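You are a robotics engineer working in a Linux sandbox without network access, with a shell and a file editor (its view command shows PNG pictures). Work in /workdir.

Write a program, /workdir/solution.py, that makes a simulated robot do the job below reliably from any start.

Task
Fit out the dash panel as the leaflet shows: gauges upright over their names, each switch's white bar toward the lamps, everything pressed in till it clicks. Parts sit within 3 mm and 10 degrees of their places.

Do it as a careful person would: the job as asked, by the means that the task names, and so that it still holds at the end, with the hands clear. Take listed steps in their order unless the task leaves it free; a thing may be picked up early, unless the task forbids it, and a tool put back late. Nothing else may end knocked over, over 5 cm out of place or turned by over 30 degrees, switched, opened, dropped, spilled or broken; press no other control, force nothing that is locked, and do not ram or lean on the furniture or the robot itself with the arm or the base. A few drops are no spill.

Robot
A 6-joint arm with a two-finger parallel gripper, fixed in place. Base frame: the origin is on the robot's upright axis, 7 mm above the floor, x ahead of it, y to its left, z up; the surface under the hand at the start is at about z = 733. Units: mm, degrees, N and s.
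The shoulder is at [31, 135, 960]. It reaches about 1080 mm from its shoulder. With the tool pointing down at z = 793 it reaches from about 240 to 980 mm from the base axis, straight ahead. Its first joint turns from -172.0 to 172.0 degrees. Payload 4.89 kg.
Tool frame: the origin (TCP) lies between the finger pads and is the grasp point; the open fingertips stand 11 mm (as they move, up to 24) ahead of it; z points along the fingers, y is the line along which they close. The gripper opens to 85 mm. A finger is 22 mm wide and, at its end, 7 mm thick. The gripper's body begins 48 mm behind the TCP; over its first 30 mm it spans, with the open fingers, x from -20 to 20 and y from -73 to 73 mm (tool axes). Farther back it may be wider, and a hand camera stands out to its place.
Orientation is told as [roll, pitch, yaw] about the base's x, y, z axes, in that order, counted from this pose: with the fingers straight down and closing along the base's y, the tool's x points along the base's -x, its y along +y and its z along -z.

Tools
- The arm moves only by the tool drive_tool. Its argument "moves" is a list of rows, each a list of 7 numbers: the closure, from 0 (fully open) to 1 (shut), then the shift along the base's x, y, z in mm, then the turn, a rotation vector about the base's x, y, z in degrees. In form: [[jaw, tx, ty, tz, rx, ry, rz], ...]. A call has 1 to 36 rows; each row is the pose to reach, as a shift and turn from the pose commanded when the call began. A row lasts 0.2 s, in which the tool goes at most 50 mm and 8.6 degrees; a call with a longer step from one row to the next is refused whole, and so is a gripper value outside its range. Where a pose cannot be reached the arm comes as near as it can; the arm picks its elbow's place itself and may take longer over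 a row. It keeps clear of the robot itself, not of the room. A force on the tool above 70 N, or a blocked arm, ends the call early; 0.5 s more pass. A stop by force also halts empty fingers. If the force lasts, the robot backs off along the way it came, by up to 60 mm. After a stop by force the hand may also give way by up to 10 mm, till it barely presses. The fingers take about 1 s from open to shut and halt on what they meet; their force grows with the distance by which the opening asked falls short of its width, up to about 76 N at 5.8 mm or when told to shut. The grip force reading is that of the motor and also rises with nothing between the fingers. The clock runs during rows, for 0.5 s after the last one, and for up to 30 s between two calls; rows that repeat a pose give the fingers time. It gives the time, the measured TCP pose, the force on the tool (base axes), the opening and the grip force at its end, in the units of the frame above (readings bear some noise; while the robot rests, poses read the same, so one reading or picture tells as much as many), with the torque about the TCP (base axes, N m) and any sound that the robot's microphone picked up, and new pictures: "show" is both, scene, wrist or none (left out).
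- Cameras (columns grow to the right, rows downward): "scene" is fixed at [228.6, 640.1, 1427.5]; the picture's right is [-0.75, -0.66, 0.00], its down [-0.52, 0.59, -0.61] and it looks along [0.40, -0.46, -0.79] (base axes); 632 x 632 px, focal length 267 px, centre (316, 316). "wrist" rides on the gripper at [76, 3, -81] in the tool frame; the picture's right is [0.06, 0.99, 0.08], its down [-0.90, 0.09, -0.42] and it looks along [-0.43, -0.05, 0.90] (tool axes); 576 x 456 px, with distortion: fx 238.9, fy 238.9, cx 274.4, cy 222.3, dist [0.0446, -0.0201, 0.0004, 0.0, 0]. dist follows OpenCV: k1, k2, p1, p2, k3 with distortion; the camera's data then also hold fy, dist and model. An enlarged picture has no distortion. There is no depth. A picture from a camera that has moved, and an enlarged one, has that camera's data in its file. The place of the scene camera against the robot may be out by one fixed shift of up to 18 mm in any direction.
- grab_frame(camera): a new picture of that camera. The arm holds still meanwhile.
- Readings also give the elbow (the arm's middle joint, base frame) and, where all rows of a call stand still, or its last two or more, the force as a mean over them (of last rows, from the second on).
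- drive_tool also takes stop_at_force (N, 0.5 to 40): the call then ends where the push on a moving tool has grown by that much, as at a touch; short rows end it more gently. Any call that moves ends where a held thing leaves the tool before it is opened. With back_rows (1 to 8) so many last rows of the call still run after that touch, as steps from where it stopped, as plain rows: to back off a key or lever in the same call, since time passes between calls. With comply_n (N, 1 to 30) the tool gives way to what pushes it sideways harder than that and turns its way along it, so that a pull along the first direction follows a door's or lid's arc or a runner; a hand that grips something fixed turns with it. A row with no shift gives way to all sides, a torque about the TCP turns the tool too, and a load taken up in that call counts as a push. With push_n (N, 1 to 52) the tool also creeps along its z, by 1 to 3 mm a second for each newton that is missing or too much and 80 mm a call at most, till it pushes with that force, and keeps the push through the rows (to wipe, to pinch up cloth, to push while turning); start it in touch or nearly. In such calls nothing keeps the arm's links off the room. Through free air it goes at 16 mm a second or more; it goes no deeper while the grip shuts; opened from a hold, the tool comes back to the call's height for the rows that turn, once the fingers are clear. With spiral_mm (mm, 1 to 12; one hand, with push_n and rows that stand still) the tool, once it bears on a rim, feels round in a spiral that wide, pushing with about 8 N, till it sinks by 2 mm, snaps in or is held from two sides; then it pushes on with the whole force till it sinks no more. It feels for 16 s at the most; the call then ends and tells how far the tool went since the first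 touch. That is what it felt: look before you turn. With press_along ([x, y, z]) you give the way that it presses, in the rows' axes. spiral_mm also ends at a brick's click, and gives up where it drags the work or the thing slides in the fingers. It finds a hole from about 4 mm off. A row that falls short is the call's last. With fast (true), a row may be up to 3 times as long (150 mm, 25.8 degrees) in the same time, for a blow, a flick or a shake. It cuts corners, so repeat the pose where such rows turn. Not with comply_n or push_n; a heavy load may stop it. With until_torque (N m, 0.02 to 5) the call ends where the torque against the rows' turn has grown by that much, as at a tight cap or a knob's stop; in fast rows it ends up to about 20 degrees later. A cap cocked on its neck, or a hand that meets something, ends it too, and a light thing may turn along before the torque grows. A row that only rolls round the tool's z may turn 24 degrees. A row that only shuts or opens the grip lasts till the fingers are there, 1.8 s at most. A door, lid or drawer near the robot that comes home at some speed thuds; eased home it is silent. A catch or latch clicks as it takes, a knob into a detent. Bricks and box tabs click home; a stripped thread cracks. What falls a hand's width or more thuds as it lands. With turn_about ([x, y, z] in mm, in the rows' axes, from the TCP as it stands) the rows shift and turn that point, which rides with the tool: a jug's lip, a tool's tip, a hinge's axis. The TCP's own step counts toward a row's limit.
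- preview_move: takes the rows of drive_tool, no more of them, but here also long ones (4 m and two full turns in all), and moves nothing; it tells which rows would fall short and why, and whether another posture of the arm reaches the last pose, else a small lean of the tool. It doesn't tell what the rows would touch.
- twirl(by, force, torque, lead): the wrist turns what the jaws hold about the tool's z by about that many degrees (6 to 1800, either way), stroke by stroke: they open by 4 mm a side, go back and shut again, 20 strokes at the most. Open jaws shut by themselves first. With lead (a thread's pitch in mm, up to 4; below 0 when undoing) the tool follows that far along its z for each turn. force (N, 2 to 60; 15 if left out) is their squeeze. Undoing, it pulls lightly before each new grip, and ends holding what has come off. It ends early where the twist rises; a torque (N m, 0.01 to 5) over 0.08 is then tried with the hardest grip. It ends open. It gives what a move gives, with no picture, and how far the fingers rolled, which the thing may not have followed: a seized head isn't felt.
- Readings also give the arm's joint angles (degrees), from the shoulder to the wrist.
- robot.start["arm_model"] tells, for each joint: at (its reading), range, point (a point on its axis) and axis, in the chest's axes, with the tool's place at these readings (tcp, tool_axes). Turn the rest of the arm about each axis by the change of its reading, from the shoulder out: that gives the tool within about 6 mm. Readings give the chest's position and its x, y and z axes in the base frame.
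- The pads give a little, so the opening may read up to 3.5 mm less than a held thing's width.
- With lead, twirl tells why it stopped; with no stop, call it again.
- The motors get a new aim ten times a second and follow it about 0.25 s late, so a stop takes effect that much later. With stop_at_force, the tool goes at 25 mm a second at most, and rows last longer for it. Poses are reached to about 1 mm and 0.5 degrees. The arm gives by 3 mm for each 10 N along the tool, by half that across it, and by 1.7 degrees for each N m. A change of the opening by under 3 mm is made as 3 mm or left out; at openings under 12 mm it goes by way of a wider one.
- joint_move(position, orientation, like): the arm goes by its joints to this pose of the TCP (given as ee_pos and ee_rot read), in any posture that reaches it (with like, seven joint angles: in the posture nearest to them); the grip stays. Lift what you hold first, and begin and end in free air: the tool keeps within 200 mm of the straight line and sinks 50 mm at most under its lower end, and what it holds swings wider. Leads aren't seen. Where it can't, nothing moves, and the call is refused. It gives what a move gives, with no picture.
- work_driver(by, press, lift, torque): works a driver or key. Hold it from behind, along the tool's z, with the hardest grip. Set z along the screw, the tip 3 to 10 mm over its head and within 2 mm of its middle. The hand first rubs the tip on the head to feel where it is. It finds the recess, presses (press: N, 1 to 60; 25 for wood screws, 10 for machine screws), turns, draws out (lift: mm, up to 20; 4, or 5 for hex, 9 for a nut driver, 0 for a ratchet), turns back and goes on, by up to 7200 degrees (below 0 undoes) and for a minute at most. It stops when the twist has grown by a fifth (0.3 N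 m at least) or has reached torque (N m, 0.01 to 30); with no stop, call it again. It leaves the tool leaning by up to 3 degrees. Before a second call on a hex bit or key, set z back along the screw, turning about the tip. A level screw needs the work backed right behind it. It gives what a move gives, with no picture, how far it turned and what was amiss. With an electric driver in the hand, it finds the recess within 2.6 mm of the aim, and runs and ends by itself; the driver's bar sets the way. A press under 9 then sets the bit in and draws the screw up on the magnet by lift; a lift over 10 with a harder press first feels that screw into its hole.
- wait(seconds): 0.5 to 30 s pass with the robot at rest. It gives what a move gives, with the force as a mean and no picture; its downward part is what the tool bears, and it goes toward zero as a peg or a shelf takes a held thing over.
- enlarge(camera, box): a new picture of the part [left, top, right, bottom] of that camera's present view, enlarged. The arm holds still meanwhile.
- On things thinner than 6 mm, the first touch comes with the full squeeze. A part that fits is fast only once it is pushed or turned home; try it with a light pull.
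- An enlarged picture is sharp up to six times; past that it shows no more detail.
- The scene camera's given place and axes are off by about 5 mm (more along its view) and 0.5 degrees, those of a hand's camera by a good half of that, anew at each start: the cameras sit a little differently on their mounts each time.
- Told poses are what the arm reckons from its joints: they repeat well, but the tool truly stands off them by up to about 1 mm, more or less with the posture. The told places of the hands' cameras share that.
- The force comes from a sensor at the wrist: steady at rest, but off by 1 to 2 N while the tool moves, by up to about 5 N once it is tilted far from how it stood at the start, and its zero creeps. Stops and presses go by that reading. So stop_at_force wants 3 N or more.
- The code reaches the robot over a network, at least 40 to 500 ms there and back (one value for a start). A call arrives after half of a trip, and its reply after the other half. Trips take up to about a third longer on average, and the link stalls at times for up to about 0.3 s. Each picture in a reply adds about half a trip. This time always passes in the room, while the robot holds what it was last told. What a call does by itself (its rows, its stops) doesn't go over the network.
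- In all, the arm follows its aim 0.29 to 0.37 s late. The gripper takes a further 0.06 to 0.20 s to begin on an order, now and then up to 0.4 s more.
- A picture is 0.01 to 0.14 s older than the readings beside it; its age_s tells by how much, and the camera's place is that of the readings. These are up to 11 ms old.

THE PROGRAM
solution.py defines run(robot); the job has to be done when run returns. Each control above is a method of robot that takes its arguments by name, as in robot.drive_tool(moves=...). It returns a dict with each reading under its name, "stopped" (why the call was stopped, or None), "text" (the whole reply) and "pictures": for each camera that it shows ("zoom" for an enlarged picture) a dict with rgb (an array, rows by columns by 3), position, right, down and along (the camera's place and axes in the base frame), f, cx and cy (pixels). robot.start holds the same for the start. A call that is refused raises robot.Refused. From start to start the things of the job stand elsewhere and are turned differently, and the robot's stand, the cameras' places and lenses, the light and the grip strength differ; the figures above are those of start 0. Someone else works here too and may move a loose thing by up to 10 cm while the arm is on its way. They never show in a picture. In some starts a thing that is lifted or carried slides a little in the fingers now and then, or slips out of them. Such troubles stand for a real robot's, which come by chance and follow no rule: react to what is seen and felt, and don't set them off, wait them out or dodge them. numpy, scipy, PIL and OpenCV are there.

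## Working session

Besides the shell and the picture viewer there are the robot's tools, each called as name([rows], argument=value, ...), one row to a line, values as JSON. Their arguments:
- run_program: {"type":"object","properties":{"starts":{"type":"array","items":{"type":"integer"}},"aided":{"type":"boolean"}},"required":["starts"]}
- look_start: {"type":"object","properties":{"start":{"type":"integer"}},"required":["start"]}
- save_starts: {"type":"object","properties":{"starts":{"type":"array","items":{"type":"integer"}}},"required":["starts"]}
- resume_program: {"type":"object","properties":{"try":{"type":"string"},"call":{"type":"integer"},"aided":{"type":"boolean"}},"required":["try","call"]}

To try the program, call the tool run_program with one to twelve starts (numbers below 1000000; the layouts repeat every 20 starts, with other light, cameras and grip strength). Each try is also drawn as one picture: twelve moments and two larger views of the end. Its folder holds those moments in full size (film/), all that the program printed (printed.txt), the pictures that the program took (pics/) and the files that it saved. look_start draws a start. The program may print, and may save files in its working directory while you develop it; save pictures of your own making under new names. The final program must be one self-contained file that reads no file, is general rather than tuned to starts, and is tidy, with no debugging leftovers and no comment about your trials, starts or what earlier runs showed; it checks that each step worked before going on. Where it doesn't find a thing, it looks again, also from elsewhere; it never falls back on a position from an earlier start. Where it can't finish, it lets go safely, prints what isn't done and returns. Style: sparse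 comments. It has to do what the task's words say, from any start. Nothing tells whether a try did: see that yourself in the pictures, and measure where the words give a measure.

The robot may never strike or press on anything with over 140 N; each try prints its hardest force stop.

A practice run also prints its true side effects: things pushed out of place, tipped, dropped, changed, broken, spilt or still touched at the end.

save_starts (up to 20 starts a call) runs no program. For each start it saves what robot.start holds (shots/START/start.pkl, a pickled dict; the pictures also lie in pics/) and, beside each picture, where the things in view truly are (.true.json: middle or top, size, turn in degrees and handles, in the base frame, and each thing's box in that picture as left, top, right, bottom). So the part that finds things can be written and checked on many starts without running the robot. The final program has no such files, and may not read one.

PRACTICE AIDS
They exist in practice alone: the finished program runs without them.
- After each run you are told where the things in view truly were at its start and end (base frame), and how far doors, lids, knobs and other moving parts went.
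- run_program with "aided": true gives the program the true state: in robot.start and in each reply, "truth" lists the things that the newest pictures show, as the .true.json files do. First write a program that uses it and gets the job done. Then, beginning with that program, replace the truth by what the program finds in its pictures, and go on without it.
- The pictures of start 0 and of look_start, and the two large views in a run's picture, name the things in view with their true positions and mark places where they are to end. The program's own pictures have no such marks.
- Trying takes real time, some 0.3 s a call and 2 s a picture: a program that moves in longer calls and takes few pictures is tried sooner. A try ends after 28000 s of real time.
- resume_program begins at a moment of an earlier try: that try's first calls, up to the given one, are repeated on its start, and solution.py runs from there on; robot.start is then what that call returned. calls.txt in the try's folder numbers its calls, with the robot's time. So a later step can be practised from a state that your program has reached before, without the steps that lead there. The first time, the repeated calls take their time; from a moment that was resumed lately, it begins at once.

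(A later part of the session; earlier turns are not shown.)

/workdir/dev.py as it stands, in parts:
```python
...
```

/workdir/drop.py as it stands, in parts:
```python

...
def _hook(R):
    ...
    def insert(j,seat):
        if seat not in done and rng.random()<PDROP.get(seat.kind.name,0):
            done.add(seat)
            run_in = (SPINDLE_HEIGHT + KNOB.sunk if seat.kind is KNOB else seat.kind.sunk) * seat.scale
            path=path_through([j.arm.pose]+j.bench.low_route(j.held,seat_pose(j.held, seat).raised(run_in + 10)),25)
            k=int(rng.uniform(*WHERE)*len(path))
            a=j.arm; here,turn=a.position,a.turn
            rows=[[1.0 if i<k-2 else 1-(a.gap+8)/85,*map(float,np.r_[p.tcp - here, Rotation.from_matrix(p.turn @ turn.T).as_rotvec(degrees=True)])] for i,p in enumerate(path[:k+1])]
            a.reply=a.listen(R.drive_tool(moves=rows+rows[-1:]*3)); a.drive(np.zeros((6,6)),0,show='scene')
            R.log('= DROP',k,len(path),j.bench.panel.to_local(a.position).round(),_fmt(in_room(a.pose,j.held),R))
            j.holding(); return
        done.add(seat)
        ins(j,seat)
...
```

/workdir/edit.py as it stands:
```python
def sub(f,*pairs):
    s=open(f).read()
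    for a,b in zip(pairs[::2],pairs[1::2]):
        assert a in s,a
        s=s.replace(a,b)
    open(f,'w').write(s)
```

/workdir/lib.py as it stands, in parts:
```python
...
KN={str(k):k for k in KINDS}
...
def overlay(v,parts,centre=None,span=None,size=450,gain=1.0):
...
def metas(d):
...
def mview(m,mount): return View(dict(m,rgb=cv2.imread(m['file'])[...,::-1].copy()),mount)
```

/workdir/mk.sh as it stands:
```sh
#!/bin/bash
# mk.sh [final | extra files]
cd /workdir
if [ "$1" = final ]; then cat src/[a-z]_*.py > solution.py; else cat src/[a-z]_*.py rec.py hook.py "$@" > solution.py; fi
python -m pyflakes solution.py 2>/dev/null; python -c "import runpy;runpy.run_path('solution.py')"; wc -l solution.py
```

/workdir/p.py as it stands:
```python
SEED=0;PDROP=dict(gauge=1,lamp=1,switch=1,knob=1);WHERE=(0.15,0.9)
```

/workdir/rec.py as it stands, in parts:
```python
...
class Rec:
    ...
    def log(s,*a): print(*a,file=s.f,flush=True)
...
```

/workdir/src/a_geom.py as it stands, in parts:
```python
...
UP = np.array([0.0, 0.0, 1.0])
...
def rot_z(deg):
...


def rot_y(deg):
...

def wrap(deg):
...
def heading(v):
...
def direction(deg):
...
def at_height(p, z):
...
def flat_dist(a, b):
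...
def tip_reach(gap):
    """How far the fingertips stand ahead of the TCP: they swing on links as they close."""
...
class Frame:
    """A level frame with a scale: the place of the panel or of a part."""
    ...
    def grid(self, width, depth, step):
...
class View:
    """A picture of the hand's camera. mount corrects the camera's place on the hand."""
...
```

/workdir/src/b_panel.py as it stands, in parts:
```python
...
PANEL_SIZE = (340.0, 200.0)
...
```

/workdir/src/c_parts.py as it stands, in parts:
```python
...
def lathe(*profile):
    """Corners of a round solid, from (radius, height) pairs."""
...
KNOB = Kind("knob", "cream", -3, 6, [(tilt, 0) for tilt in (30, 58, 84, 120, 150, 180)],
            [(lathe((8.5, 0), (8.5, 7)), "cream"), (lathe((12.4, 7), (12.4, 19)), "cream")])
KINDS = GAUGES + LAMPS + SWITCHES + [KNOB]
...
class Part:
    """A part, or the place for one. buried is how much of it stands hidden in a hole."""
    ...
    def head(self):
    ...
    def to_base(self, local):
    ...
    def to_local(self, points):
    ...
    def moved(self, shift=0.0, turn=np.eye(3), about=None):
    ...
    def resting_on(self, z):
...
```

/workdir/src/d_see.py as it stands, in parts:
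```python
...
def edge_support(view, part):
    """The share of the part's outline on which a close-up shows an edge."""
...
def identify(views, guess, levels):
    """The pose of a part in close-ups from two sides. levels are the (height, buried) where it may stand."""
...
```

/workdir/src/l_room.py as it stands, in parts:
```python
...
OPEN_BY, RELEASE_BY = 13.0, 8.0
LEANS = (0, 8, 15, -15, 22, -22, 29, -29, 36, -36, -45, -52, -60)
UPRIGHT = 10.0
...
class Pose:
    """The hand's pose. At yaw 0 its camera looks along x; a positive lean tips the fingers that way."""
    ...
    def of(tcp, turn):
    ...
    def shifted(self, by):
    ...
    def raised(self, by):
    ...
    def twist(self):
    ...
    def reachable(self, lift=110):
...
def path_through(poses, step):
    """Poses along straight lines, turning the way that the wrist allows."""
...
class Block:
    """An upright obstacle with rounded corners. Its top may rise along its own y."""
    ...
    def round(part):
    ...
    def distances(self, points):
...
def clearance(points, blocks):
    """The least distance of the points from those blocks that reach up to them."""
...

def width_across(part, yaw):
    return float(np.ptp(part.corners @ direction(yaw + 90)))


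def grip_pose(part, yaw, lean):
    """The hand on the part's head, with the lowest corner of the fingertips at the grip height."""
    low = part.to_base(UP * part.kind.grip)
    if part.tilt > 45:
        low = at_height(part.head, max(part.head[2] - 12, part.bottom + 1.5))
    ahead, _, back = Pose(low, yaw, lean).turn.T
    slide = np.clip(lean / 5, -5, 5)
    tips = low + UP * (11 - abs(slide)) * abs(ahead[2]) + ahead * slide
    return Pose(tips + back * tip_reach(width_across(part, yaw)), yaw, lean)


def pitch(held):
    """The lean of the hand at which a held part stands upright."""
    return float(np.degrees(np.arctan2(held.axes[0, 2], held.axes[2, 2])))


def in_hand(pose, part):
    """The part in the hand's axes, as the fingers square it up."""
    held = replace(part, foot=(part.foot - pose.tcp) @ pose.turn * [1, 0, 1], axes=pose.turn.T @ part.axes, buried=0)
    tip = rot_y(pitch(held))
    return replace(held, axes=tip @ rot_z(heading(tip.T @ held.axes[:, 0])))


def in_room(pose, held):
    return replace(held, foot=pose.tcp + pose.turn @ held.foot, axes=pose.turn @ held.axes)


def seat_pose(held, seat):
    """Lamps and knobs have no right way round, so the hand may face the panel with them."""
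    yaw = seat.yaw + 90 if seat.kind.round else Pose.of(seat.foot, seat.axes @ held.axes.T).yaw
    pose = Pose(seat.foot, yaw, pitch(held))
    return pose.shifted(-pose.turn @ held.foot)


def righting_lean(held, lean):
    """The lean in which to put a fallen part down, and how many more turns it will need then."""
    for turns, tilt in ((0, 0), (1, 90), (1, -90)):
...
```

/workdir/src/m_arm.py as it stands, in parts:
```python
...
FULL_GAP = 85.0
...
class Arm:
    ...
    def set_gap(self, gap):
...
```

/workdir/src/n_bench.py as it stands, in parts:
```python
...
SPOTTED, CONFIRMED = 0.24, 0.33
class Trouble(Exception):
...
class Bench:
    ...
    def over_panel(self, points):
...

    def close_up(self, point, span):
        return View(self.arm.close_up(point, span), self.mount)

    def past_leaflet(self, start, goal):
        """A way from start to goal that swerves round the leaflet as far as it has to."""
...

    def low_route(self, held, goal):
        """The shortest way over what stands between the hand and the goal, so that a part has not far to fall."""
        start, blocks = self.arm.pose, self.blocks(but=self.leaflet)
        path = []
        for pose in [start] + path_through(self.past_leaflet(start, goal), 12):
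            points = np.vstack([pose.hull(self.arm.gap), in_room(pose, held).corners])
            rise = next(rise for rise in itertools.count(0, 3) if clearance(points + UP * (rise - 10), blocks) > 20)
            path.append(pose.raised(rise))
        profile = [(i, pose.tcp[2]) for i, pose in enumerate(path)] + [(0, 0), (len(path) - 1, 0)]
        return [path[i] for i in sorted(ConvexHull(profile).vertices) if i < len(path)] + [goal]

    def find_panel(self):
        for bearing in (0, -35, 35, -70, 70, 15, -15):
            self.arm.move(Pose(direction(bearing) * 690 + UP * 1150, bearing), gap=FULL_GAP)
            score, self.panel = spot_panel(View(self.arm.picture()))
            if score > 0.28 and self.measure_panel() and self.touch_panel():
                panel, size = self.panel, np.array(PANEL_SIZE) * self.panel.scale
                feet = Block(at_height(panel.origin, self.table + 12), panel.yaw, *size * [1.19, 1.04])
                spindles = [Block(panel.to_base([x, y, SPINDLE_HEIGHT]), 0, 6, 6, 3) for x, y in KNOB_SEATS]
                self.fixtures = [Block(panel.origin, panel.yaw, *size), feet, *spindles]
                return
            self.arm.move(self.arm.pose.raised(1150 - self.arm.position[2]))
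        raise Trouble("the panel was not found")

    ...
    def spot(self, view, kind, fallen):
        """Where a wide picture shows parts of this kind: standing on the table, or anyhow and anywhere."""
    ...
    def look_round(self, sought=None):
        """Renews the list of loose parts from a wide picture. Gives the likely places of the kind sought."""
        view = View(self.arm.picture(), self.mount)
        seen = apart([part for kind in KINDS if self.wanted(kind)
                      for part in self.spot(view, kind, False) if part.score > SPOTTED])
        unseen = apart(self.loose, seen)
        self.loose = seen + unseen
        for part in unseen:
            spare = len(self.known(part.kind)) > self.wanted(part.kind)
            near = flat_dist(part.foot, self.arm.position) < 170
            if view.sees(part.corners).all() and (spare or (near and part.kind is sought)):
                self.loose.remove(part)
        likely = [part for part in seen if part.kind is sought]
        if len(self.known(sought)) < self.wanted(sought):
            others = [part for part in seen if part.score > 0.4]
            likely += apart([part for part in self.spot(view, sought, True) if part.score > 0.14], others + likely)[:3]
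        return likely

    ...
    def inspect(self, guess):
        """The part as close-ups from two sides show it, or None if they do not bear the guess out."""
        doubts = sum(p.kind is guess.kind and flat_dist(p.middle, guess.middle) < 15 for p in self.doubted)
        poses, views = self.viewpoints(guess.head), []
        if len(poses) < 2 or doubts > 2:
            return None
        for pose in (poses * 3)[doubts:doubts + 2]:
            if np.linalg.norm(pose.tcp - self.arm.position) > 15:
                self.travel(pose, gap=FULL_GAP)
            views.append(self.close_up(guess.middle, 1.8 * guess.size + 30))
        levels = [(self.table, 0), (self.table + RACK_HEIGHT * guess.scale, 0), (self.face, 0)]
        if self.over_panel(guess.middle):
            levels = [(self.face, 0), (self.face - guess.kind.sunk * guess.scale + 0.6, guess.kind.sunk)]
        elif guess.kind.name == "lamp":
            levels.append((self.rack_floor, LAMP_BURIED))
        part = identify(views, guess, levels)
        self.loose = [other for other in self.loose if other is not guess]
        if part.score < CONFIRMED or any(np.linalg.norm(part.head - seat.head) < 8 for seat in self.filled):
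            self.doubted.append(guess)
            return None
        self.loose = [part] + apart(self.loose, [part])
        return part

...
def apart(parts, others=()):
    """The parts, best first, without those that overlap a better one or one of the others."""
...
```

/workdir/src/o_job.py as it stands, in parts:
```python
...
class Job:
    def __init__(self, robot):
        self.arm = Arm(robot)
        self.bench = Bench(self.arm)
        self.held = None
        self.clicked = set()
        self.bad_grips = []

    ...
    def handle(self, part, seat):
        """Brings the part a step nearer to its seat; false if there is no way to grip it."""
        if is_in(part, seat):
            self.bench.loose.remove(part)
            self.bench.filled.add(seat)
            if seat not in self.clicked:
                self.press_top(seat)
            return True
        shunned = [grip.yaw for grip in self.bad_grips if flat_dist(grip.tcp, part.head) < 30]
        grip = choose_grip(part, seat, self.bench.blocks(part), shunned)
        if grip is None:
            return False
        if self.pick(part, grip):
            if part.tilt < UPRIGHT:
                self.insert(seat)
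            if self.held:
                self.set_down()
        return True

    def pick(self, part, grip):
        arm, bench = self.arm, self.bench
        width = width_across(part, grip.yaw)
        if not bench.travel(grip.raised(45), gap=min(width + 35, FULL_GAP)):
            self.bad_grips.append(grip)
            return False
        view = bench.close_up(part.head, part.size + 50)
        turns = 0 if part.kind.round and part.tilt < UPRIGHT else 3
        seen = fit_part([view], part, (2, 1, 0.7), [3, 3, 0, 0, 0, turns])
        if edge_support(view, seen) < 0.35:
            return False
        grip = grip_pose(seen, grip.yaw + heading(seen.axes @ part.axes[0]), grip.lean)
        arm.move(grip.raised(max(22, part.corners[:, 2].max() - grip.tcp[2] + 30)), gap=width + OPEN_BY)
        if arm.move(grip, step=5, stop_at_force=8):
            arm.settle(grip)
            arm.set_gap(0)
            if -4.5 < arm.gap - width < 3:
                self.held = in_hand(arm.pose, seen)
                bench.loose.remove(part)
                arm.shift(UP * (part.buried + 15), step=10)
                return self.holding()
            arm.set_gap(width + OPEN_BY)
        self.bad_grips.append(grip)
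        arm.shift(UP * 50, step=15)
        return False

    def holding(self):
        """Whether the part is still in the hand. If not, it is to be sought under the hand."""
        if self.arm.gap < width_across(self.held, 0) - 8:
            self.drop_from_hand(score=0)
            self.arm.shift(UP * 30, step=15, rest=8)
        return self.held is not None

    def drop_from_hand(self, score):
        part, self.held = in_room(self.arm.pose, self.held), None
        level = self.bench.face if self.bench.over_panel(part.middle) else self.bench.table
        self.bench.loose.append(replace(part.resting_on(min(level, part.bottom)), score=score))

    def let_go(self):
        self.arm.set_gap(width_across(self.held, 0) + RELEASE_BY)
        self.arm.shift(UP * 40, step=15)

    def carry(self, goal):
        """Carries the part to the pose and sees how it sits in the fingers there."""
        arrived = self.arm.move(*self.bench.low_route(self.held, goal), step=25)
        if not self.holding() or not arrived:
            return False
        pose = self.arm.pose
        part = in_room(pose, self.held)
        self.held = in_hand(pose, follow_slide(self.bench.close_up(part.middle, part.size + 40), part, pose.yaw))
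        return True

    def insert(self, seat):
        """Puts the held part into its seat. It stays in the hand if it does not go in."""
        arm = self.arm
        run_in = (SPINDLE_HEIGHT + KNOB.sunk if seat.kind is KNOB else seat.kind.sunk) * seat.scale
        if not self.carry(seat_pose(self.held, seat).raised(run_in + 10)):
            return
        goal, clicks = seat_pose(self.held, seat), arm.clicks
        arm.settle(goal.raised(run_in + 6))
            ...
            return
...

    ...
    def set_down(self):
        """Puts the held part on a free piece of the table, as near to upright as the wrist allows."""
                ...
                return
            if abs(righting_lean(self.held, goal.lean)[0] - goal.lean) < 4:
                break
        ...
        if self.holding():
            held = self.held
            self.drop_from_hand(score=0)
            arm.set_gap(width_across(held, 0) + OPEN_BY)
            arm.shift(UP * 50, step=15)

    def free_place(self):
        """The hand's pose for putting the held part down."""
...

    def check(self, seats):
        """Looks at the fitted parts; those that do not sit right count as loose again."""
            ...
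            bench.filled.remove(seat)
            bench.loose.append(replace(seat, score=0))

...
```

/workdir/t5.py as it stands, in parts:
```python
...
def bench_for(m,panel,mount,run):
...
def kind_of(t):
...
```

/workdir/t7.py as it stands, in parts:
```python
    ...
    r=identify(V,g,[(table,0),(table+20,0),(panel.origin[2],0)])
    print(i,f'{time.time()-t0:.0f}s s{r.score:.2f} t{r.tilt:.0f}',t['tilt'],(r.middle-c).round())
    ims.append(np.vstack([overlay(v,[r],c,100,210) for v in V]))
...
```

View /workdir/v/a.png

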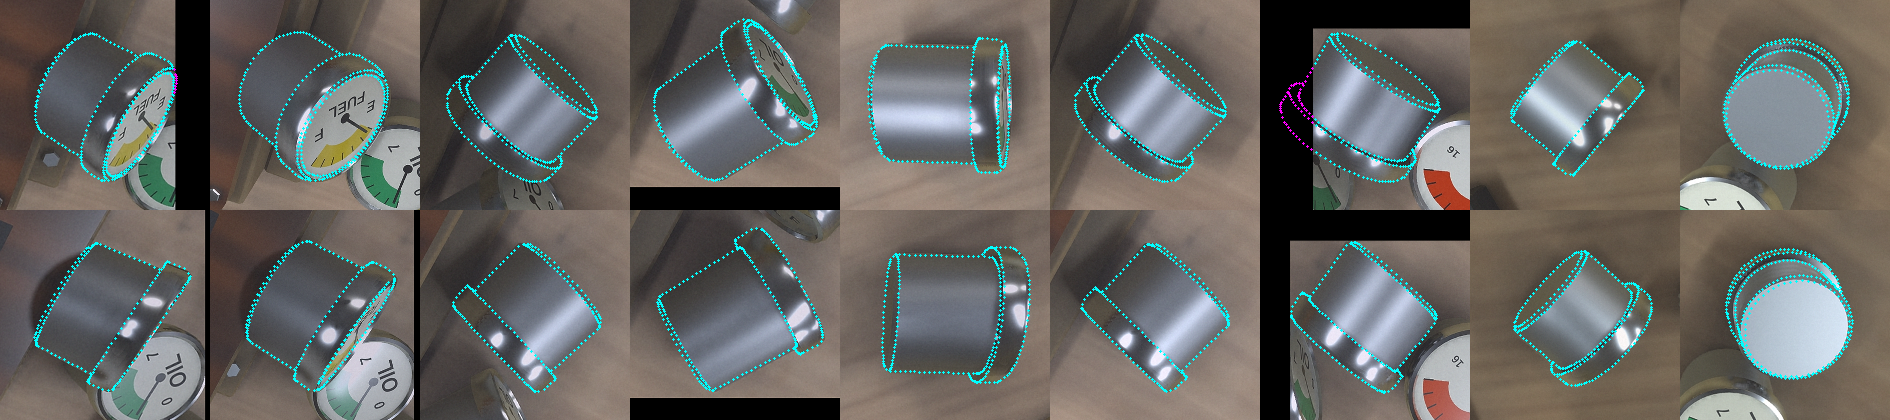

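```bash
cd /workdir && python - <<'EOF'
from edit import sub
s=open('src/l_room.py').read()
a=s.index('def width_across'); 
s=s[:a]+'''def width_across(part, yaw):
    return float(np.ptp(part.corners @ direction(yaw + 90)))


def middle_across(part, yaw):
    return float((part.corners @ direction(yaw + 90)).min() + width_across(part, yaw) / 2)


def grip_options(part):
    """Where the lowest corner of the fingertips may go, at which yaw of the hand, and at what cost."""
    if part.tilt < UPRIGHT:
        step = 90 if part.kind.name == "switch" else 10
        return [(part.to_base(UP * part.kind.grip), part.yaw + turn, 0) for turn in range(0, 360, step)]
    places = (part.head, 15 if part.tilt > 175 else 180, 0), (part.middle, 15, 6), (2 * part.middle - part.head, 180, 9)
    return [(at_height(place, max(place[2] - depth, part.bottom + 1.5)), heading(part.axes[:, 2]) + turn, cost + more)
            for place, step, cost in places for depth, more in ((12, 0), (2, 3)) for turn in range(0, 360, step)]


def grip_pose(part, low, yaw, lean):
    ahead, across, back = Pose(low, yaw, lean).turn.T
    slide = np.clip(lean / 5, -5, 5)
    tips = low + UP * (11 - abs(slide)) * abs(ahead[2]) + ahead * slide
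    tips += across * (middle_across(part, yaw) - tips @ across)
    return Pose(tips + back * tip_reach(width_across(part, yaw)), yaw, lean)


def pitch(held):
    """The lean of the hand at which a held part stands upright."""
    return float(np.degrees(np.arctan2(held.axes[0, 2], held.axes[2, 2])))


def crosswise(held):
    return abs(held.axes[1, 2]) > 0.35


def in_hand(pose, part):
    """The part in the hand's axes, as the fingers square it up."""
    held = replace(part, foot=(part.foot - pose.tcp) @ pose.turn, axes=pose.turn.T @ part.axes, buried=0)
    if not crosswise(held):
        tip = rot_y(pitch(held))
        held = held.moved(turn=tip @ rot_z(heading(tip.T @ held.axes[:, 0])) @ held.axes.T, about=held.head)
    return held.moved([0, -middle_across(held, 0), 0])


def in_room(pose, held):
    return replace(held, foot=pose.tcp + pose.turn @ held.foot, axes=pose.turn @ held.axes)


def seat_pose(held, seat):
    """Lamps and knobs have no right way round, so the hand may face the panel with them."""
    yaw = seat.yaw + 90 if seat.kind.round else Pose.of(seat.foot, seat.axes @ held.axes.T).yaw
    pose = Pose(seat.foot, yaw, pitch(held))
    return pose.shifted(-pose.turn @ held.foot)


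def resting_leans(held, lean):
    """The leans in which a held part can be put down, best first, each with the turns that it will still need."""
    wanted = [] if crosswise(held) else [(wrap(pitch(held) - tilt), int(tilt != 0)) for tilt in (0, 90, -90)]
    low, high = min(LEANS), max(LEANS)
    return [(float(np.clip(a, low, high)), turns) for a, turns in wanted if low - 3 <= a <= high + 3] + [(lean, 2)]


def choose_grip(part, seat, blocks, shunned=()):
    """The best grip for putting the part into the seat or, with no seat, for standing it up; and its merit."""
    best, best_merit = None, -100.0
    for (low, yaw, cost), lean in itertools.product(grip_options(part), LEANS):
        cost += abs(lean) / 8 + 8 * sum(abs(wrap(2 * (yaw - other))) < 50 for other in shunned)
        if 10 - cost < best_merit:
            continue
        grip = grip_pose(part, low, yaw, lean)
        held, width = in_hand(grip, part), width_across(part, yaw)
        stops = [(grip, width + OPEN_BY)]
        if seat:
            stops.append((seat_pose(held, seat), width + RELEASE_BY))
        else:
            end, turns = resting_leans(held, lean)[0]
            cost += 8 * turns + (end / 30) ** 2
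        cost += max(abs(pose.twist()) for pose, _ in stops) / 60
        if 10 - cost > best_merit and width < FULL_GAP - 8 and all(pose.reachable() for pose, _ in stops):
            room = min(clearance(pose.hull(gap), blocks) for pose, gap in stops)
            merit = min(room, 6) + min(room, 15) / 4 + 2 * min(room, 0) - cost
            if room > -3 and merit > best_merit:
                best, best_merit = grip, merit
    return best, best_merit


'''
open('src/l_room.py','w').write(s)

s=open('src/n_bench.py').read()
a=s.index('    def low_route'); b=s.index('    def find_panel')
s=s[:a]+'''    def low_route(self, held, goal):
        """A way close over what stands between the hand and the goal, so that a part has not far to fall."""
        stops = [self.arm.pose, goal]
        (x, y, _), (_, goal_y, _) = self.panel.to_local([stop.tcp for stop in stops])
        if self.over_panel(goal.tcp) and abs(x) > 0.63 * PANEL_SIZE[0]:
            # What falls over the panel's front edge may go off the table, so parts come in by its ends.
            door = self.panel.to_base([np.sign(x) * 0.68 * PANEL_SIZE[0], np.clip((y + goal_y) / 2, -25, 60), 0])
            line = path_through(stops, 20)
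            stops.insert(1, replace(line[len(line) // 2], tcp=at_height(door, stops[0].tcp[2])))
        path = stops[:1] + [pose for leg in zip(stops, stops[1:]) for pose in path_through(self.past_leaflet(*leg), 18)]
        blocks, heights = self.blocks(but=self.leaflet) + [Block(UP * self.table, 0, 9000, 9000)], []
        for pose in path:
            points = np.vstack([pose.hull(self.arm.gap), in_room(pose, held).corners]) - UP * 9
            rise = next(rise for rise in itertools.count(0, 3) if clearance(points + UP * rise, blocks) > 15)
            heights.append(pose.tcp[2] + rise)
        steps = np.abs(np.subtract.outer(*[np.arange(len(path))] * 2))
        heights = np.max(heights - 22 * np.maximum(steps - 0.5, 0), 1)
        heights = np.minimum(np.maximum.accumulate(heights), np.maximum.accumulate(heights[::-1])[::-1])
        return [replace(pose, tcp=at_height(pose.tcp, z)) for pose, z in zip(path, heights)] + [goal]

'''+s[b:]
open('src/n_bench.py','w').write(s)
sub('src/n_bench.py','''            others = [part for part in seen if part.score > 0.4]
            likely += apart([part for part in self.spot(view, sought, True) if part.score > 0.14], others + likely)[:3]
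''','''            fallen = [part for part in self.spot(view, sought, True) if part.score > 0.14 and not self.taken(part)]
            likely += apart(fallen, likely)[:3]
''','''    def close_up(self, point, span):
        return View(''','''    def taken(self, part):
        """Whether another part is known to be just where this one seems to be."""
        others = [*self.filled, *(p for p in self.loose if p.kind is not part.kind and p.score > 0.4)]
        return any(flat_dist(part.middle, p.head) < 0.45 * p.kind.width and part.bottom < p.head[2] for p in others)

    def close_up(self, point, span):
        return View(''',
'''if part.score < CONFIRMED or any(np.linalg.norm(part.head - seat.head) < 8 for seat in self.filled):''','''if part.score < CONFIRMED or self.taken(part):''')

sub('src/o_job.py','''        grip = choose_grip(part, seat, self.bench.blocks(part), shunned)
        if grip is None:
            return False
        if self.pick(part, grip):
            if part.tilt < UPRIGHT:
                self.insert(seat)
            if self.held:
                self.set_down()
        return True
''','''        for target in [seat] * (part.tilt < UPRIGHT) + [None]:
            grip, _ = choose_grip(part, target, self.bench.blocks(part), shunned)
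            if grip:
                if self.pick(part, grip) and target:
                    self.insert(seat)
                if self.held:
                    self.set_down()
                return True
        return False
''','''        grip = grip_pose(seen, grip.yaw + heading(seen.axes @ part.axes[0]), grip.lean)
''','''        grip = Pose(seen.to_base(part.to_local(grip.tcp)), grip.yaw + heading(seen.axes @ part.axes[0]), grip.lean)
''','''            if -4.5 < arm.gap - width < 3:
                self.held = in_hand(arm.pose, seen)
''','''            if (width - 4.5 if part.tilt < UPRIGHT else width / 2) < arm.gap < width + 3:
                self.held, self.held_width = in_hand(arm.pose, seen), arm.gap
''','''        self.held = None
        self.clicked = set()''','''        self.held, self.held_width = None, 0.0
        self.clicked = set()''',
'if self.arm.gap < width_across(self.held, 0) - 8:','if self.arm.gap < self.held_width / 3:',
'self.arm.set_gap(width_across(self.held, 0) + RELEASE_BY)','self.arm.set_gap(self.held_width + RELEASE_BY)',
'abs(righting_lean(self.held, goal.lean)[0] - goal.lean) < 4','min(abs(lean - goal.lean) for lean, _ in resting_leans(self.held, first_lean)) < 4',
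'''        arm = self.arm
        for _ in range(2):
            goal = self.free_place()
''','''        arm, first_lean = self.arm, self.arm.pose.lean
        for _ in range(2):
            goal = self.free_place(resting_leans(self.held, first_lean))
''',
'''            held = self.held
            self.drop_from_hand(score=0)
            arm.set_gap(width_across(held, 0) + OPEN_BY)
''','''            self.drop_from_hand()
            arm.set_gap(self.held_width + OPEN_BY)
''','self.drop_from_hand(score=0)','self.drop_from_hand()','def drop_from_hand(self, score):','def drop_from_hand(self):','score=score))','score=0))',
'self.bench.low_route(self.held, goal), step=25)','self.bench.low_route(self.held, goal), step=30)')
s=open('src/o_job.py').read()
a=s.index('    def free_place'); b=s.index('    def check')
s=s[:a]+'''    def free_place(self, leans):
        """The hand's pose for putting the held part down so that it can well be taken up again."""
        bench, blocks = self.bench, self.bench.blocks()
        spots = Frame(at_height(bench.panel.origin, bench.table), bench.panel.yaw).grid(960, 520, 30).reshape(-1, 3)
        edges = ConvexHull(bench.ground).equations
        inland = -(spots[:, :2] @ edges[:, :2].T + edges[:, 2]).max(1)
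        free = np.min([block.distances(spots) for block in blocks], 0)
        merit = (np.minimum(free, 80) + 3 * np.minimum(inland, 10) - np.abs(np.hypot(*spots[:, :2].T) - 680) / 8
                 - np.linalg.norm(spots - self.arm.position, axis=1) / 20)
        best, best_merit = None, -np.inf
        for (lean, turns), yaw in itertools.product(leans, range(0, 360, 20)):
            options = []
            for index in np.argsort(-merit)[:12]:
                pose = Pose(spots[index], yaw, lean)
                part = in_room(pose, self.held)
                pose = pose.shifted(part.moved(spots[index] - part.middle).resting_on(bench.table).foot - part.foot)
                hull = pose.hull(self.held_width + OPEN_BY)
                room = min(clearance(hull, blocks), 30)
                if pose.reachable(140) and hull[:, 2].min() > bench.table - 1 and room > 3:
                    options.append((room + merit[index] / 5 - abs(pose.twist()) / 20 - 40 * turns, pose))
            worth, pose = max(options, key=lambda option: option[0], default=(-np.inf, None))
            if turns and worth > best_merit:
                worth += 3 * (choose_grip(in_room(pose, self.held), None, blocks)[1] - 10)
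            if worth > best_merit:
                best, best_merit = pose, worth
        if best is None:
            raise Trouble("there is no free place to put a part down")
        return best

'''+s[b:]
open('src/o_job.py','w').write(s)
EOF
sed -i 's/PDROP=.*;WHERE=.*/PDROP=dict(gauge=1,lamp=1,switch=0.6,knob=1);WHERE=(0.2,0.75)/' p.py; sed -i 's/seat).raised(run_in + 10)),25)/seat).raised(run_in + 10)),30)/; s/k=int(rng.uniform(\*WHERE)\*len(path))/k=min(32,int(rng.uniform(*WHERE)*len(path)))/' drop.py; ./mk.sh p.py drop.py
```

```text
1649 solution.py
```

```bash
cd /workdir && cat > t8.py <<'EOF'
from t5 import *
for run in ('016_start11','016_start12'):
  M,panel,mount=metas(run); table=panel.origin[2]-66*panel.scale; seen=set()
  for i in range(len(M)-1):
    m=M[i]
    if not('inspect' in m['who'] and 'inspect' in M[i+1]['who'] and 'inspect' not in M[i-1]['who']): continue
    k=KN[m['tag'].split(' ',1)[1].strip()]
    T=[t for t in m['truth'] or [] if kind_of(t) is k and t['tilt']>20]
    if not T: continue
    t=T[0]; c=np.array(t['centre']); key=(str(k),tuple((c/60).round()))
    if key in seen: continue
    seen.add(key); V=[mview(x,mount) for x in M[i:i+2]]
    g=Part(k,c,np.eye(3),panel.scale); g=g.moved(c-g.middle); t0=time.time()
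    r=identify(V,g,[(table,0),(table+20,0),(panel.origin[2],0)]); t1=time.time()
    b=bench_for(m,panel,mount,run); b.loose=[p for p in b.loose if p.score>0 and flat_dist(p.middle,r.middle)>12]
    grip,me=choose_grip(r,None,b.blocks()); t2=time.time()
    print(i,k,panel.to_local(c).round(),f's{r.score:.2f} t{r.tilt:.0f}/{t["tilt"]} {t1-t0:.0f}s {t2-t1:.1f}s',f'm{me:.0f}',grip and f'rel{wrap(grip.yaw-heading(r.axes[:,2])):.0f} l{grip.lean}',end=' ')
    if grip:
        j=Job.__new__(Job); j.bench=b; b.arm.position=grip.tcp; b.arm.pose=grip.raised(15); j.arm=b.arm; j.held=in_hand(grip,r); b.arm.gap=j.held_width=width_across(r,grip.yaw)
        L=resting_leans(j.held,grip.lean); p=j.free_place(L); q=in_room(p,j.held); g2,m2=choose_grip(q,None,b.blocks())
        R=b.low_route(j.held,p.raised(25))
        print('->',panel.to_local(q.middle).round(),f'l{p.lean:.0f} t{q.tilt:.0f} next m{m2:.0f} l{g2.lean} {time.time()-t2:.0f}s',len(R),round(max(in_room(x,j.held).bottom for x in R)-table),end='')
    print()
EOF
python t8.py
```

```text
17 yellow gauge [-195.   24.    0.] s0.48 t55/53 6s 0.0s m5 rel0 l-22 -> [-142. -170.  -46.] l33 t0 next m10 l0 1s 15 98
107 green gauge [-272.   59.  -39.] s0.35 t115/86 5s 0.2s m-11 rel-180 l8 -> [-142. -170.  -37.] l-17 t90 next m2 l29 1s 19 87
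181 green lamp [218. 147. -56.] s0.92 t79/81 1s 0.1s m-2 rel0 l15 -> [341. -28. -56.] l4 t90 next m2 l-52 1s 15 59
186 green lamp [360. -23. -56.] s0.87 t79/81 1s 0.0s m3 rel0 l-45 -> [369.   0. -48.] l34 t0 next m10 l0 1s 13 25
201 red lamp [228.  27. -56.] s0.89 t78/81 1s 0.1s m-3 rel-180 l0 -> [341. -28. -56.] l12 t90 next m2 l0 1s 13 25
206 red lamp [361. -24. -56.] s0.88 t80/81 1s 0.0s m3 rel0 l-45 -> [369.   0. -48.] l35 t0 next m10 l0 1s 13 25
221 blue lamp [60.  5. 10.] s0.93 t77/81 1s 0.1s m-1 rel-180 l15 -> [341. -28. -47.] l-60 t2 next m10 l0 1s 21 93
239 orange lamp [136. -48.  10.] s0.92 t77/81 1s 0.4s m-19 rel-105 l0 -> [341. -28. -55.] l0 t77 next m4 l15 1s 15 99
253 yellow gauge [-227.  -34.  -39.] s0.00 t0/83 1s 0.3s m-7 rel-10 l0 -> [-142. -170.  -46.] l0 t0 next m10 l0 0s 6 81
273 green gauge [-240.   34.  -38.] s0.00 t0/86 2s 0.3s m-100 None 
680 green gauge [366.   2. -39.] s0.70 t86/86 4s 0.0s m1 rel-180 l29 -> [341. -28. -40.] l-57 t0 next m10 l0 1s 19 25
690 blue lamp [117. -32.  10.] s0.89 t78/81 1s 0.3s m-13 rel0 l-60 -> [341. -28. -48.] l18 t0 next m10 l0 0s 23 107
719 black switch [358. -59. -51.] s0.00 t0/171 3s 0.0s m9 rel0 l0 -> [397. -57. -49.] l0 t0 next m10 l0 0s 8 25
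729 black switch [-249. -172.  -55.] s0.71 t83/82 3s 0.0s m3 rel0 l-45 -> [-227. -170.  -49.] l36 t2 next m10 l0 1s 13 25
768 black switch [396. -65. -49.] s0.72 t78/80 3s 0.0s m3 rel0 l-45 -> [397. -57. -49.] l33 t0 next m10 l0 1s 13 25
778 black switch [352.  21. -55.] s0.45 t82/82 7s 0.0s m3 rel-180 l22 -> [397. -57. -49.] l-60 t0 next m10 l0 1s 13 25
793 cream knob [-319. -101.  -54.] s0.46 t0/81 3s 0.0s m10 rel30 l0 -> [-284. -114.  -56.] l0 t0 next m10 l0 0s 5 25
799 cream knob [396. -61. -54.] s0.52 t82/81 3s 0.0s m2 rel-180 l22 -> [397. -57. -56.] l-60 t0 next m10 l0 1s 19 25
17 yellow gauge [-276.   -2.  -46.] s0.23 t110/180 4s 0.0s m1 rel-180 l0 -> [-280. -155.  -37.] l-20 t90 next m2 l29 1s 11 56
31 yellow gauge [340. -59. -46.] s0.77 t178/180 1s 0.3s m-6 rel45 l29 -> [311. -31. -36.] l-60 t92 next m1 l0 1s 27 25
35 yellow gauge [384. -95. -46.] s0.79 t178/180 1s 0.3s m-7 rel90 l29 -> [ -93. -155.  -37.] l-60 t91 next m2 l0 2s 28 76
45 yellow gauge [302. -62. -39.] s0.72 t84/84 1s 0.0s m1 rel0 l-52 -> [311. -62. -46.] l32 t0 next m10 l0 1s 16 25
105 red lamp [229.  71. -56.] s0.95 t79/81 1s 0.0s m2 rel-180 l22 -> [-311. -124.  -48.] l-57 t0 next m10 l0 1s 34 90
120 blue lamp [322. 135. -36.] s0.92 t78/81 1s 0.0s m2 rel-180 l15 -> [-280. -155.  -47.] l-60 t3 next m10 l0 1s 38 91
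125 blue lamp [-327. -138.  -57.] s0.93 t77/81 1s 0.0s m4 rel-180 l15 -> [-311. -124.  -47.] l-60 t2 next m10 l0 1s 14 25
140 orange lamp [160. 199. -56.] s0.88 t79/81 1s 0.0s m1 rel0 l0 -> [311. -62. -55.] l0 t79 next m2 l-45 1s 19 43
145 orange lamp [-293. -141.  -57.] s0.92 t80/81 1s 0.0s m1 rel0 l0 -> [-311. -124.  -55.] l0 t80 next m2 l0 1s 4 25
150 orange lamp [-298. -143.  -56.] s0.90 t80/81 1s 0.0s m2 rel0 l0 -> [-311. -124.  -56.] l-10 t90 next m2 l0 1s 4 25
318 black switch [-321.  -19.  -52.] s0.00 t0/171 4s 0.0s m9 rel0 l0 -> [-280. -124.  -49.] l0 t0 next m10 l0 0s 6 25
343 red switch [241.  18. -55.] s0.90 t81/82 3s 0.0s m2 rel0 l-45 -> [-186. -186.  -49.] l36 t0 next m10 l0 1s 29 91
377 black switch [363. -36. -51.] s0.66 t80/80 7s 0.0s m3 rel-180 l22 -> [342. -31. -49.] l-58 t0 next m9 l0 1s 13 25
397 cream knob [-181. -334. -821.] s0.00 t0/81 1s 0.4s m-100 None 
448 orange lamp [339. -62. -56.] s0.89 t80/81 1s 0.0s m3 rel0 l-45 -> [342. -62. -48.] l35 t0 next m10 l0 1s 13 25
```

```bash
cd /workdir && python - <<'EOF'
from edit import sub
sub('src/o_job.py','''                 - np.linalg.norm(spots - self.arm.position, axis=1) / 20)
''','''                 - np.linalg.norm(spots - self.arm.position, axis=1) / 20
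                 + np.minimum(bench.panel.to_local(spots)[:, 1] + PANEL_SIZE[1] / 2, 0))
''')
from t5 import *
ims=[]
for run,cases in (('016_start11',((793,'cream knob'),(799,'cream knob'),(778,'black switch'),(186,'green lamp'))),):
  M,panel,mount=metas(run); table=panel.origin[2]-66*panel.scale
  for i,kn in cases:
    m=M[i]; V=[mview(x,mount) for x in M[i:i+2]]; k=KN[kn]
    t=[t for t in m['truth']+M[i+1]['truth'] if kind_of(t) is k and t['tilt']>20][0]; c=np.array(t['centre'])
    g=Part(k,c,np.eye(3),panel.scale); g=g.moved(c-g.middle); t0=time.time()
    r=identify(V,g,[(table,0),(table+20,0),(panel.origin[2],0)])
    print(i,f'{time.time()-t0:.0f}s s{r.score:.2f} t{r.tilt:.0f}',t,(r.middle-c).round(),panel.scale,table)
    ims.append(np.vstack([overlay(v,[r],c,60,420,1.4) for v in V]))
cv2.imwrite('v/a.png',np.hstack(ims)[...,::-1])
EOF
```

```text
793 3s s0.46 t0 {'name': 'cream knob', 'centre': [628.0, 511.0, 756.0], 'size': [27.0, 27.0, 22.0], 'yaw': -134.0, 'tilt': 81, 'foot_top_z': [735.0, 777.0]} [-0. -0. -3.] 1.0569700192305027 743.2133241020214
799 3s s0.52 t82 {'name': 'cream knob', 'centre': [629.0, -246.0, 756.0], 'size': [27.0, 27.0, 22.0], 'yaw': 148.0, 'tilt': 81, 'foot_top_z': [735.0, 777.0]} [0. 1. 1.] 1.0569700192305027 743.2133241020214
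778 7s s0.45 t82 {'name': 'black rocker switch', 'centre': [718.0, -204.0, 755.0], 'size': [25.0, 36.0, 35.0], 'yaw': -46.0, 'tilt': 82, 'foot_top_z': [740.0, 771.0]} [-0.  1.  1.] 1.0569700192305027 743.2133241020214
186 1s s0.87 t79 {'name': 'green warning lamp', 'centre': [671.0, -210.0, 754.0], 'size': [22.0, 22.0, 38.0], 'yaw': 89.0, 'tilt': 81, 'foot_top_z': [737.0, 772.0]} [ 1. -0.  1.] 1.0569700192305027 743.2133241020214
```

View /workdir/v/a.png

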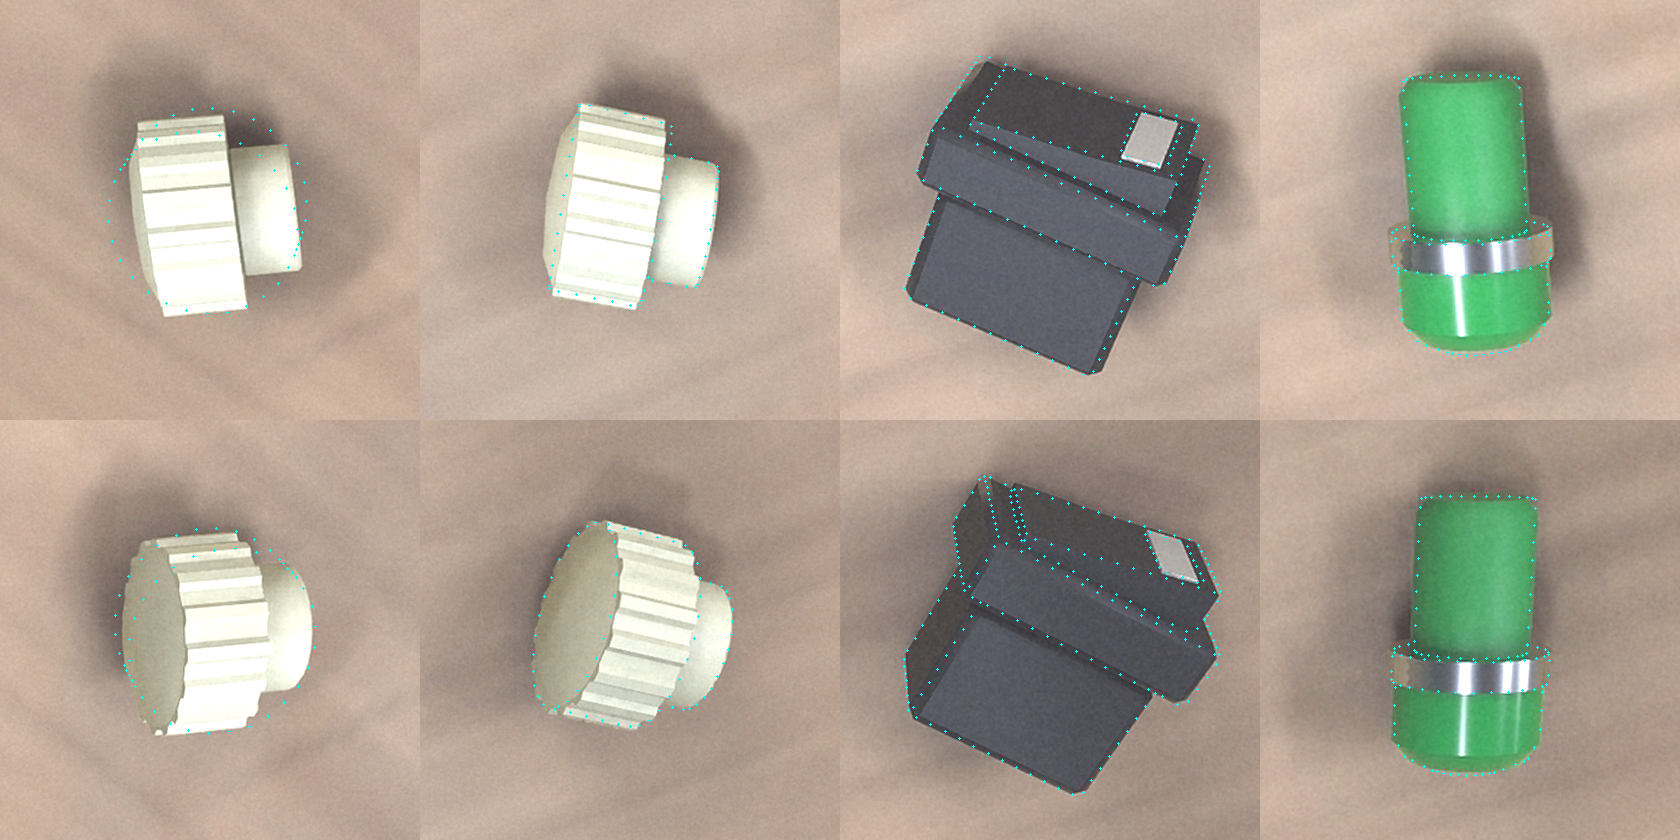

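```bash
cd /workdir && python - <<'EOF'
from edit import sub
sub('src/c_parts.py','''[(lathe((8.5, 0), (8.5, 7)), "cream"), (lathe((12.4, 7), (12.4, 19)), "cream")])''','''[(lathe((8.4, 0), (8.4, 8)), "cream"), (lathe((12.5, 8), (12.5, 19), (5, 20.6)), "cream")])''')
from t5 import *
import lib
J=lib.judge; log=[]
def judge2(v,p):
    r=J(v,p); log.append((round(p.tilt),round(edge_support(v,p),2),round(r,2))); return r
lib.judge=judge2
for run,cases in (('016_start11',((793,'cream knob'),(799,'cream knob'),(778,'black switch'))),):
  M,panel,mount=metas(run); table=panel.origin[2]-66*panel.scale
  for i,kn in cases:
    m=M[i]; V=[mview(x,mount) for x in M[i:i+2]]; k=KN[kn]; log.clear()
    t=[t for t in m['truth']+M[i+1]['truth'] if kind_of(t) is k and t['tilt']>20][0]; c=np.array(t['centre'])
    g=Part(k,c,np.eye(3),panel.scale); g=g.moved(c-g.middle); t0=time.time()
    r=identify(V,g,[(table,0),(table+20,0),(panel.origin[2],0)])
    print(i,f'{time.time()-t0:.0f}s s{r.score:.2f} t{r.tilt:.0f}',(r.middle-c).round())
    L=list(zip(log[::2],log[1::2])); print(L[0],sorted(L,key=lambda x:-x[0][2]-x[1][2])[:3],sorted(L,key=lambda x:-x[0][1]-x[1][1])[:2])
EOF
```

```text
793 4s s0.66 t80 [-0.  1.  1.]
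((0, 0.64, 0.49), (0, 0.7, 0.46)) [((80, 0.95, 0.82), (80, 0.96, 0.51)), ((80, 0.97, 0.83), (80, 0.96, 0.48)), ((80, 0.97, 0.82), (80, 0.97, 0.47))] [((80, 0.97, 0.82), (80, 0.97, 0.47)), ((80, 0.97, 0.83), (80, 0.96, 0.48))]
799 1s s0.68 t79 [-0. -0.  1.]
((0, 0.61, 0.46), (0, 0.63, 0.41)) [((79, 0.99, 0.83), (79, 0.97, 0.53)), ((79, 0.99, 0.83), (79, 0.97, 0.53)), ((79, 0.98, 0.81), (79, 0.99, 0.53))] [((79, 0.98, 0.81), (79, 0.99, 0.53)), ((79, 0.98, 0.82), (79, 0.98, 0.52))]
778 8s s0.45 t82 [-0.  1.  1.]
((0, 0.38, 0.04), (0, 0.33, 0.03)) [((82, 0.91, 0.27), (82, 0.87, 0.64)), ((83, 0.9, 0.26), (83, 0.88, 0.64)), ((83, 0.9, 0.26), (83, 0.86, 0.63))] [((83, 0.9, 0.26), (83, 0.88, 0.64)), ((82, 0.91, 0.27), (82, 0.87, 0.64))]
```

```bash
cd /workdir && ./mk.sh p.py drop.py
```

```text
1650 solution.py
```

run_program(starts=[13,14], aided=true)

```text
start 13: the program ran to its end; ended at 2421 s after 1031 calls; force stops 0; side effects: none; picture: runs/017_start13/film.png
truly, at the start (base frame, mm): fuel gauge middle [689.0, 502.0, 761.0], turned -69.0 degrees; oil gauge middle [796.0, 342.0, 767.0], turned -122.0 degrees; water gauge middle [833.0, 467.0, 765.0], turned -62.0 degrees; volts gauge middle [677.0, 411.0, 763.0], turned -99.0 degrees; green warning lamp middle [767.0, -223.0, 767.0], turned 69.0 degrees; red warning lamp middle [759.0, -270.0, 767.0], turned -127.0 degrees; blue warning lamp middle [750.0, -317.0, 767.0], turned 178.0 degrees; orange warning lamp middle [776.0, -175.0, 767.0], turned 54.0 degrees; black rocker switch middle [693.0, -128.0, 758.0], turned -70.0 degrees; black rocker switch middle [670.0, -190.0, 758.0], turned -81.0 degrees; red rocker switch middle [558.0, 452.0, 758.0], turned -3.0 degrees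; black rocker switch middle [549.0, -47.0, 758.0], turned -47.0 degrees; black rocker switch middle [679.0, -328.0, 758.0], turned 110.0 degrees; cream knob middle [536.0, 324.0, 752.0], turned -105.0 degrees; cream knob middle [604.0, -217.0, 752.0], turned -80.0 degrees
truly, at the end (base frame, mm): fuel gauge middle [784.0, 232.0, 796.0], turned -96.0 degrees; oil gauge middle [777.0, 157.0, 790.0], turned -94.0 degrees; water gauge middle [769.0, 82.0, 792.0], turned -96.0 degrees; volts gauge middle [762.0, 8.0, 794.0], turned -96.0 degrees; green warning lamp middle [715.0, 207.0, 804.0], turned 74.0 degrees; red warning lamp middle [709.0, 153.0, 804.0], turned 54.0 degrees; blue warning lamp middle [704.0, 99.0, 804.0], turned -160.0 degrees; orange warning lamp middle [699.0, 46.0, 804.0], turned -176.0 degrees; black rocker switch middle [665.0, 175.0, 803.0], turned -95.0 degrees; black rocker switch middle [657.0, 87.0, 803.0], turned -95.0 degrees; red rocker switch middle [661.0, 131.0, 803.0], turned -95.0 degrees; black rocker switch middle [669.0, 219.0, 803.0], turned -95.0 degrees; black rocker switch middle [652.0, 42.0, 803.0], turned -96.0 degrees; cream knob middle [654.0, -6.0, 819.0], turned -121.0 degrees; cream knob middle [681.0, 266.0, 819.0], turned -25.0 degrees; leaflet middle [964.0, 103.0, 882.0], turned -102.0 degrees
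The panel is fitted out and every part clicked.

start 14: the program ran to its end; ended at 3715 s after 1759 calls; force stops 0; side effects: none; picture: runs/017_start14/film.png
truly, at the start (base frame, mm): fuel gauge middle [930.0, 487.0, 761.0], turned -75.0 degrees; oil gauge middle [760.0, 523.0, 767.0], turned -96.0 degrees; water gauge middle [787.0, 376.0, 765.0], turned -98.0 degrees; volts gauge middle [908.0, 393.0, 763.0], turned -113.0 degrees; green warning lamp middle [753.0, -169.0, 767.0], turned -67.0 degrees; red warning lamp middle [761.0, -123.0, 767.0], turned -37.0 degrees; blue warning lamp middle [746.0, -216.0, 767.0], turned 25.0 degrees; orange warning lamp middle [738.0, -262.0, 767.0], turned -114.0 degrees; black rocker switch middle [691.0, -94.0, 758.0], turned -84.0 degrees; black rocker switch middle [641.0, 344.0, 758.0], turned 87.0 degrees; red rocker switch middle [663.0, -158.0, 758.0], turned 55.0 degrees; black rocker switch middle [610.0, -54.0, 758.0], turned -87.0 degrees; black rocker switch middle [540.0, -47.0, 758.0], turned -60.0 degrees; cream knob middle [625.0, -250.0, 752.0], turned -127.0 degrees; cream knob middle [712.0, 373.0, 752.0], turned -85.0 degrees
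truly, at the end (base frame, mm): fuel gauge middle [815.0, 240.0, 795.0], turned -95.0 degrees; oil gauge middle [797.0, 345.0, 767.0], turned -74.0 degrees; water gauge middle [799.0, 95.0, 792.0], turned -96.0 degrees; volts gauge middle [791.0, 22.0, 793.0], turned -95.0 degrees; green warning lamp middle [725.0, 467.0, 759.0], turned -40.0 degrees; red warning lamp middle [741.0, 164.0, 803.0], turned 38.0 degrees; blue warning lamp middle [736.0, 112.0, 803.0], turned 173.0 degrees; orange warning lamp middle [730.0, 60.0, 803.0], turned 144.0 degrees; black rocker switch middle [689.0, 100.0, 802.0], turned -96.0 degrees; black rocker switch middle [683.0, 242.0, 753.0], turned 101.0 degrees; red rocker switch middle [694.0, 143.0, 802.0], turned -96.0 degrees; black rocker switch middle [698.0, 186.0, 802.0], turned -97.0 degrees; black rocker switch middle [703.0, 229.0, 802.0], turned -96.0 degrees; cream knob middle [715.0, 274.0, 817.0], turned -92.0 degrees; cream knob middle [686.0, 10.0, 817.0], turned 88.0 degrees; leaflet middle [1026.0, -6.0, 878.0], turned -82.0 degrees
Not done: the green gauge for place 2 is not fitted; the green lamp for place 5 is not fitted; the black switch for place 13 is not fitted.
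```

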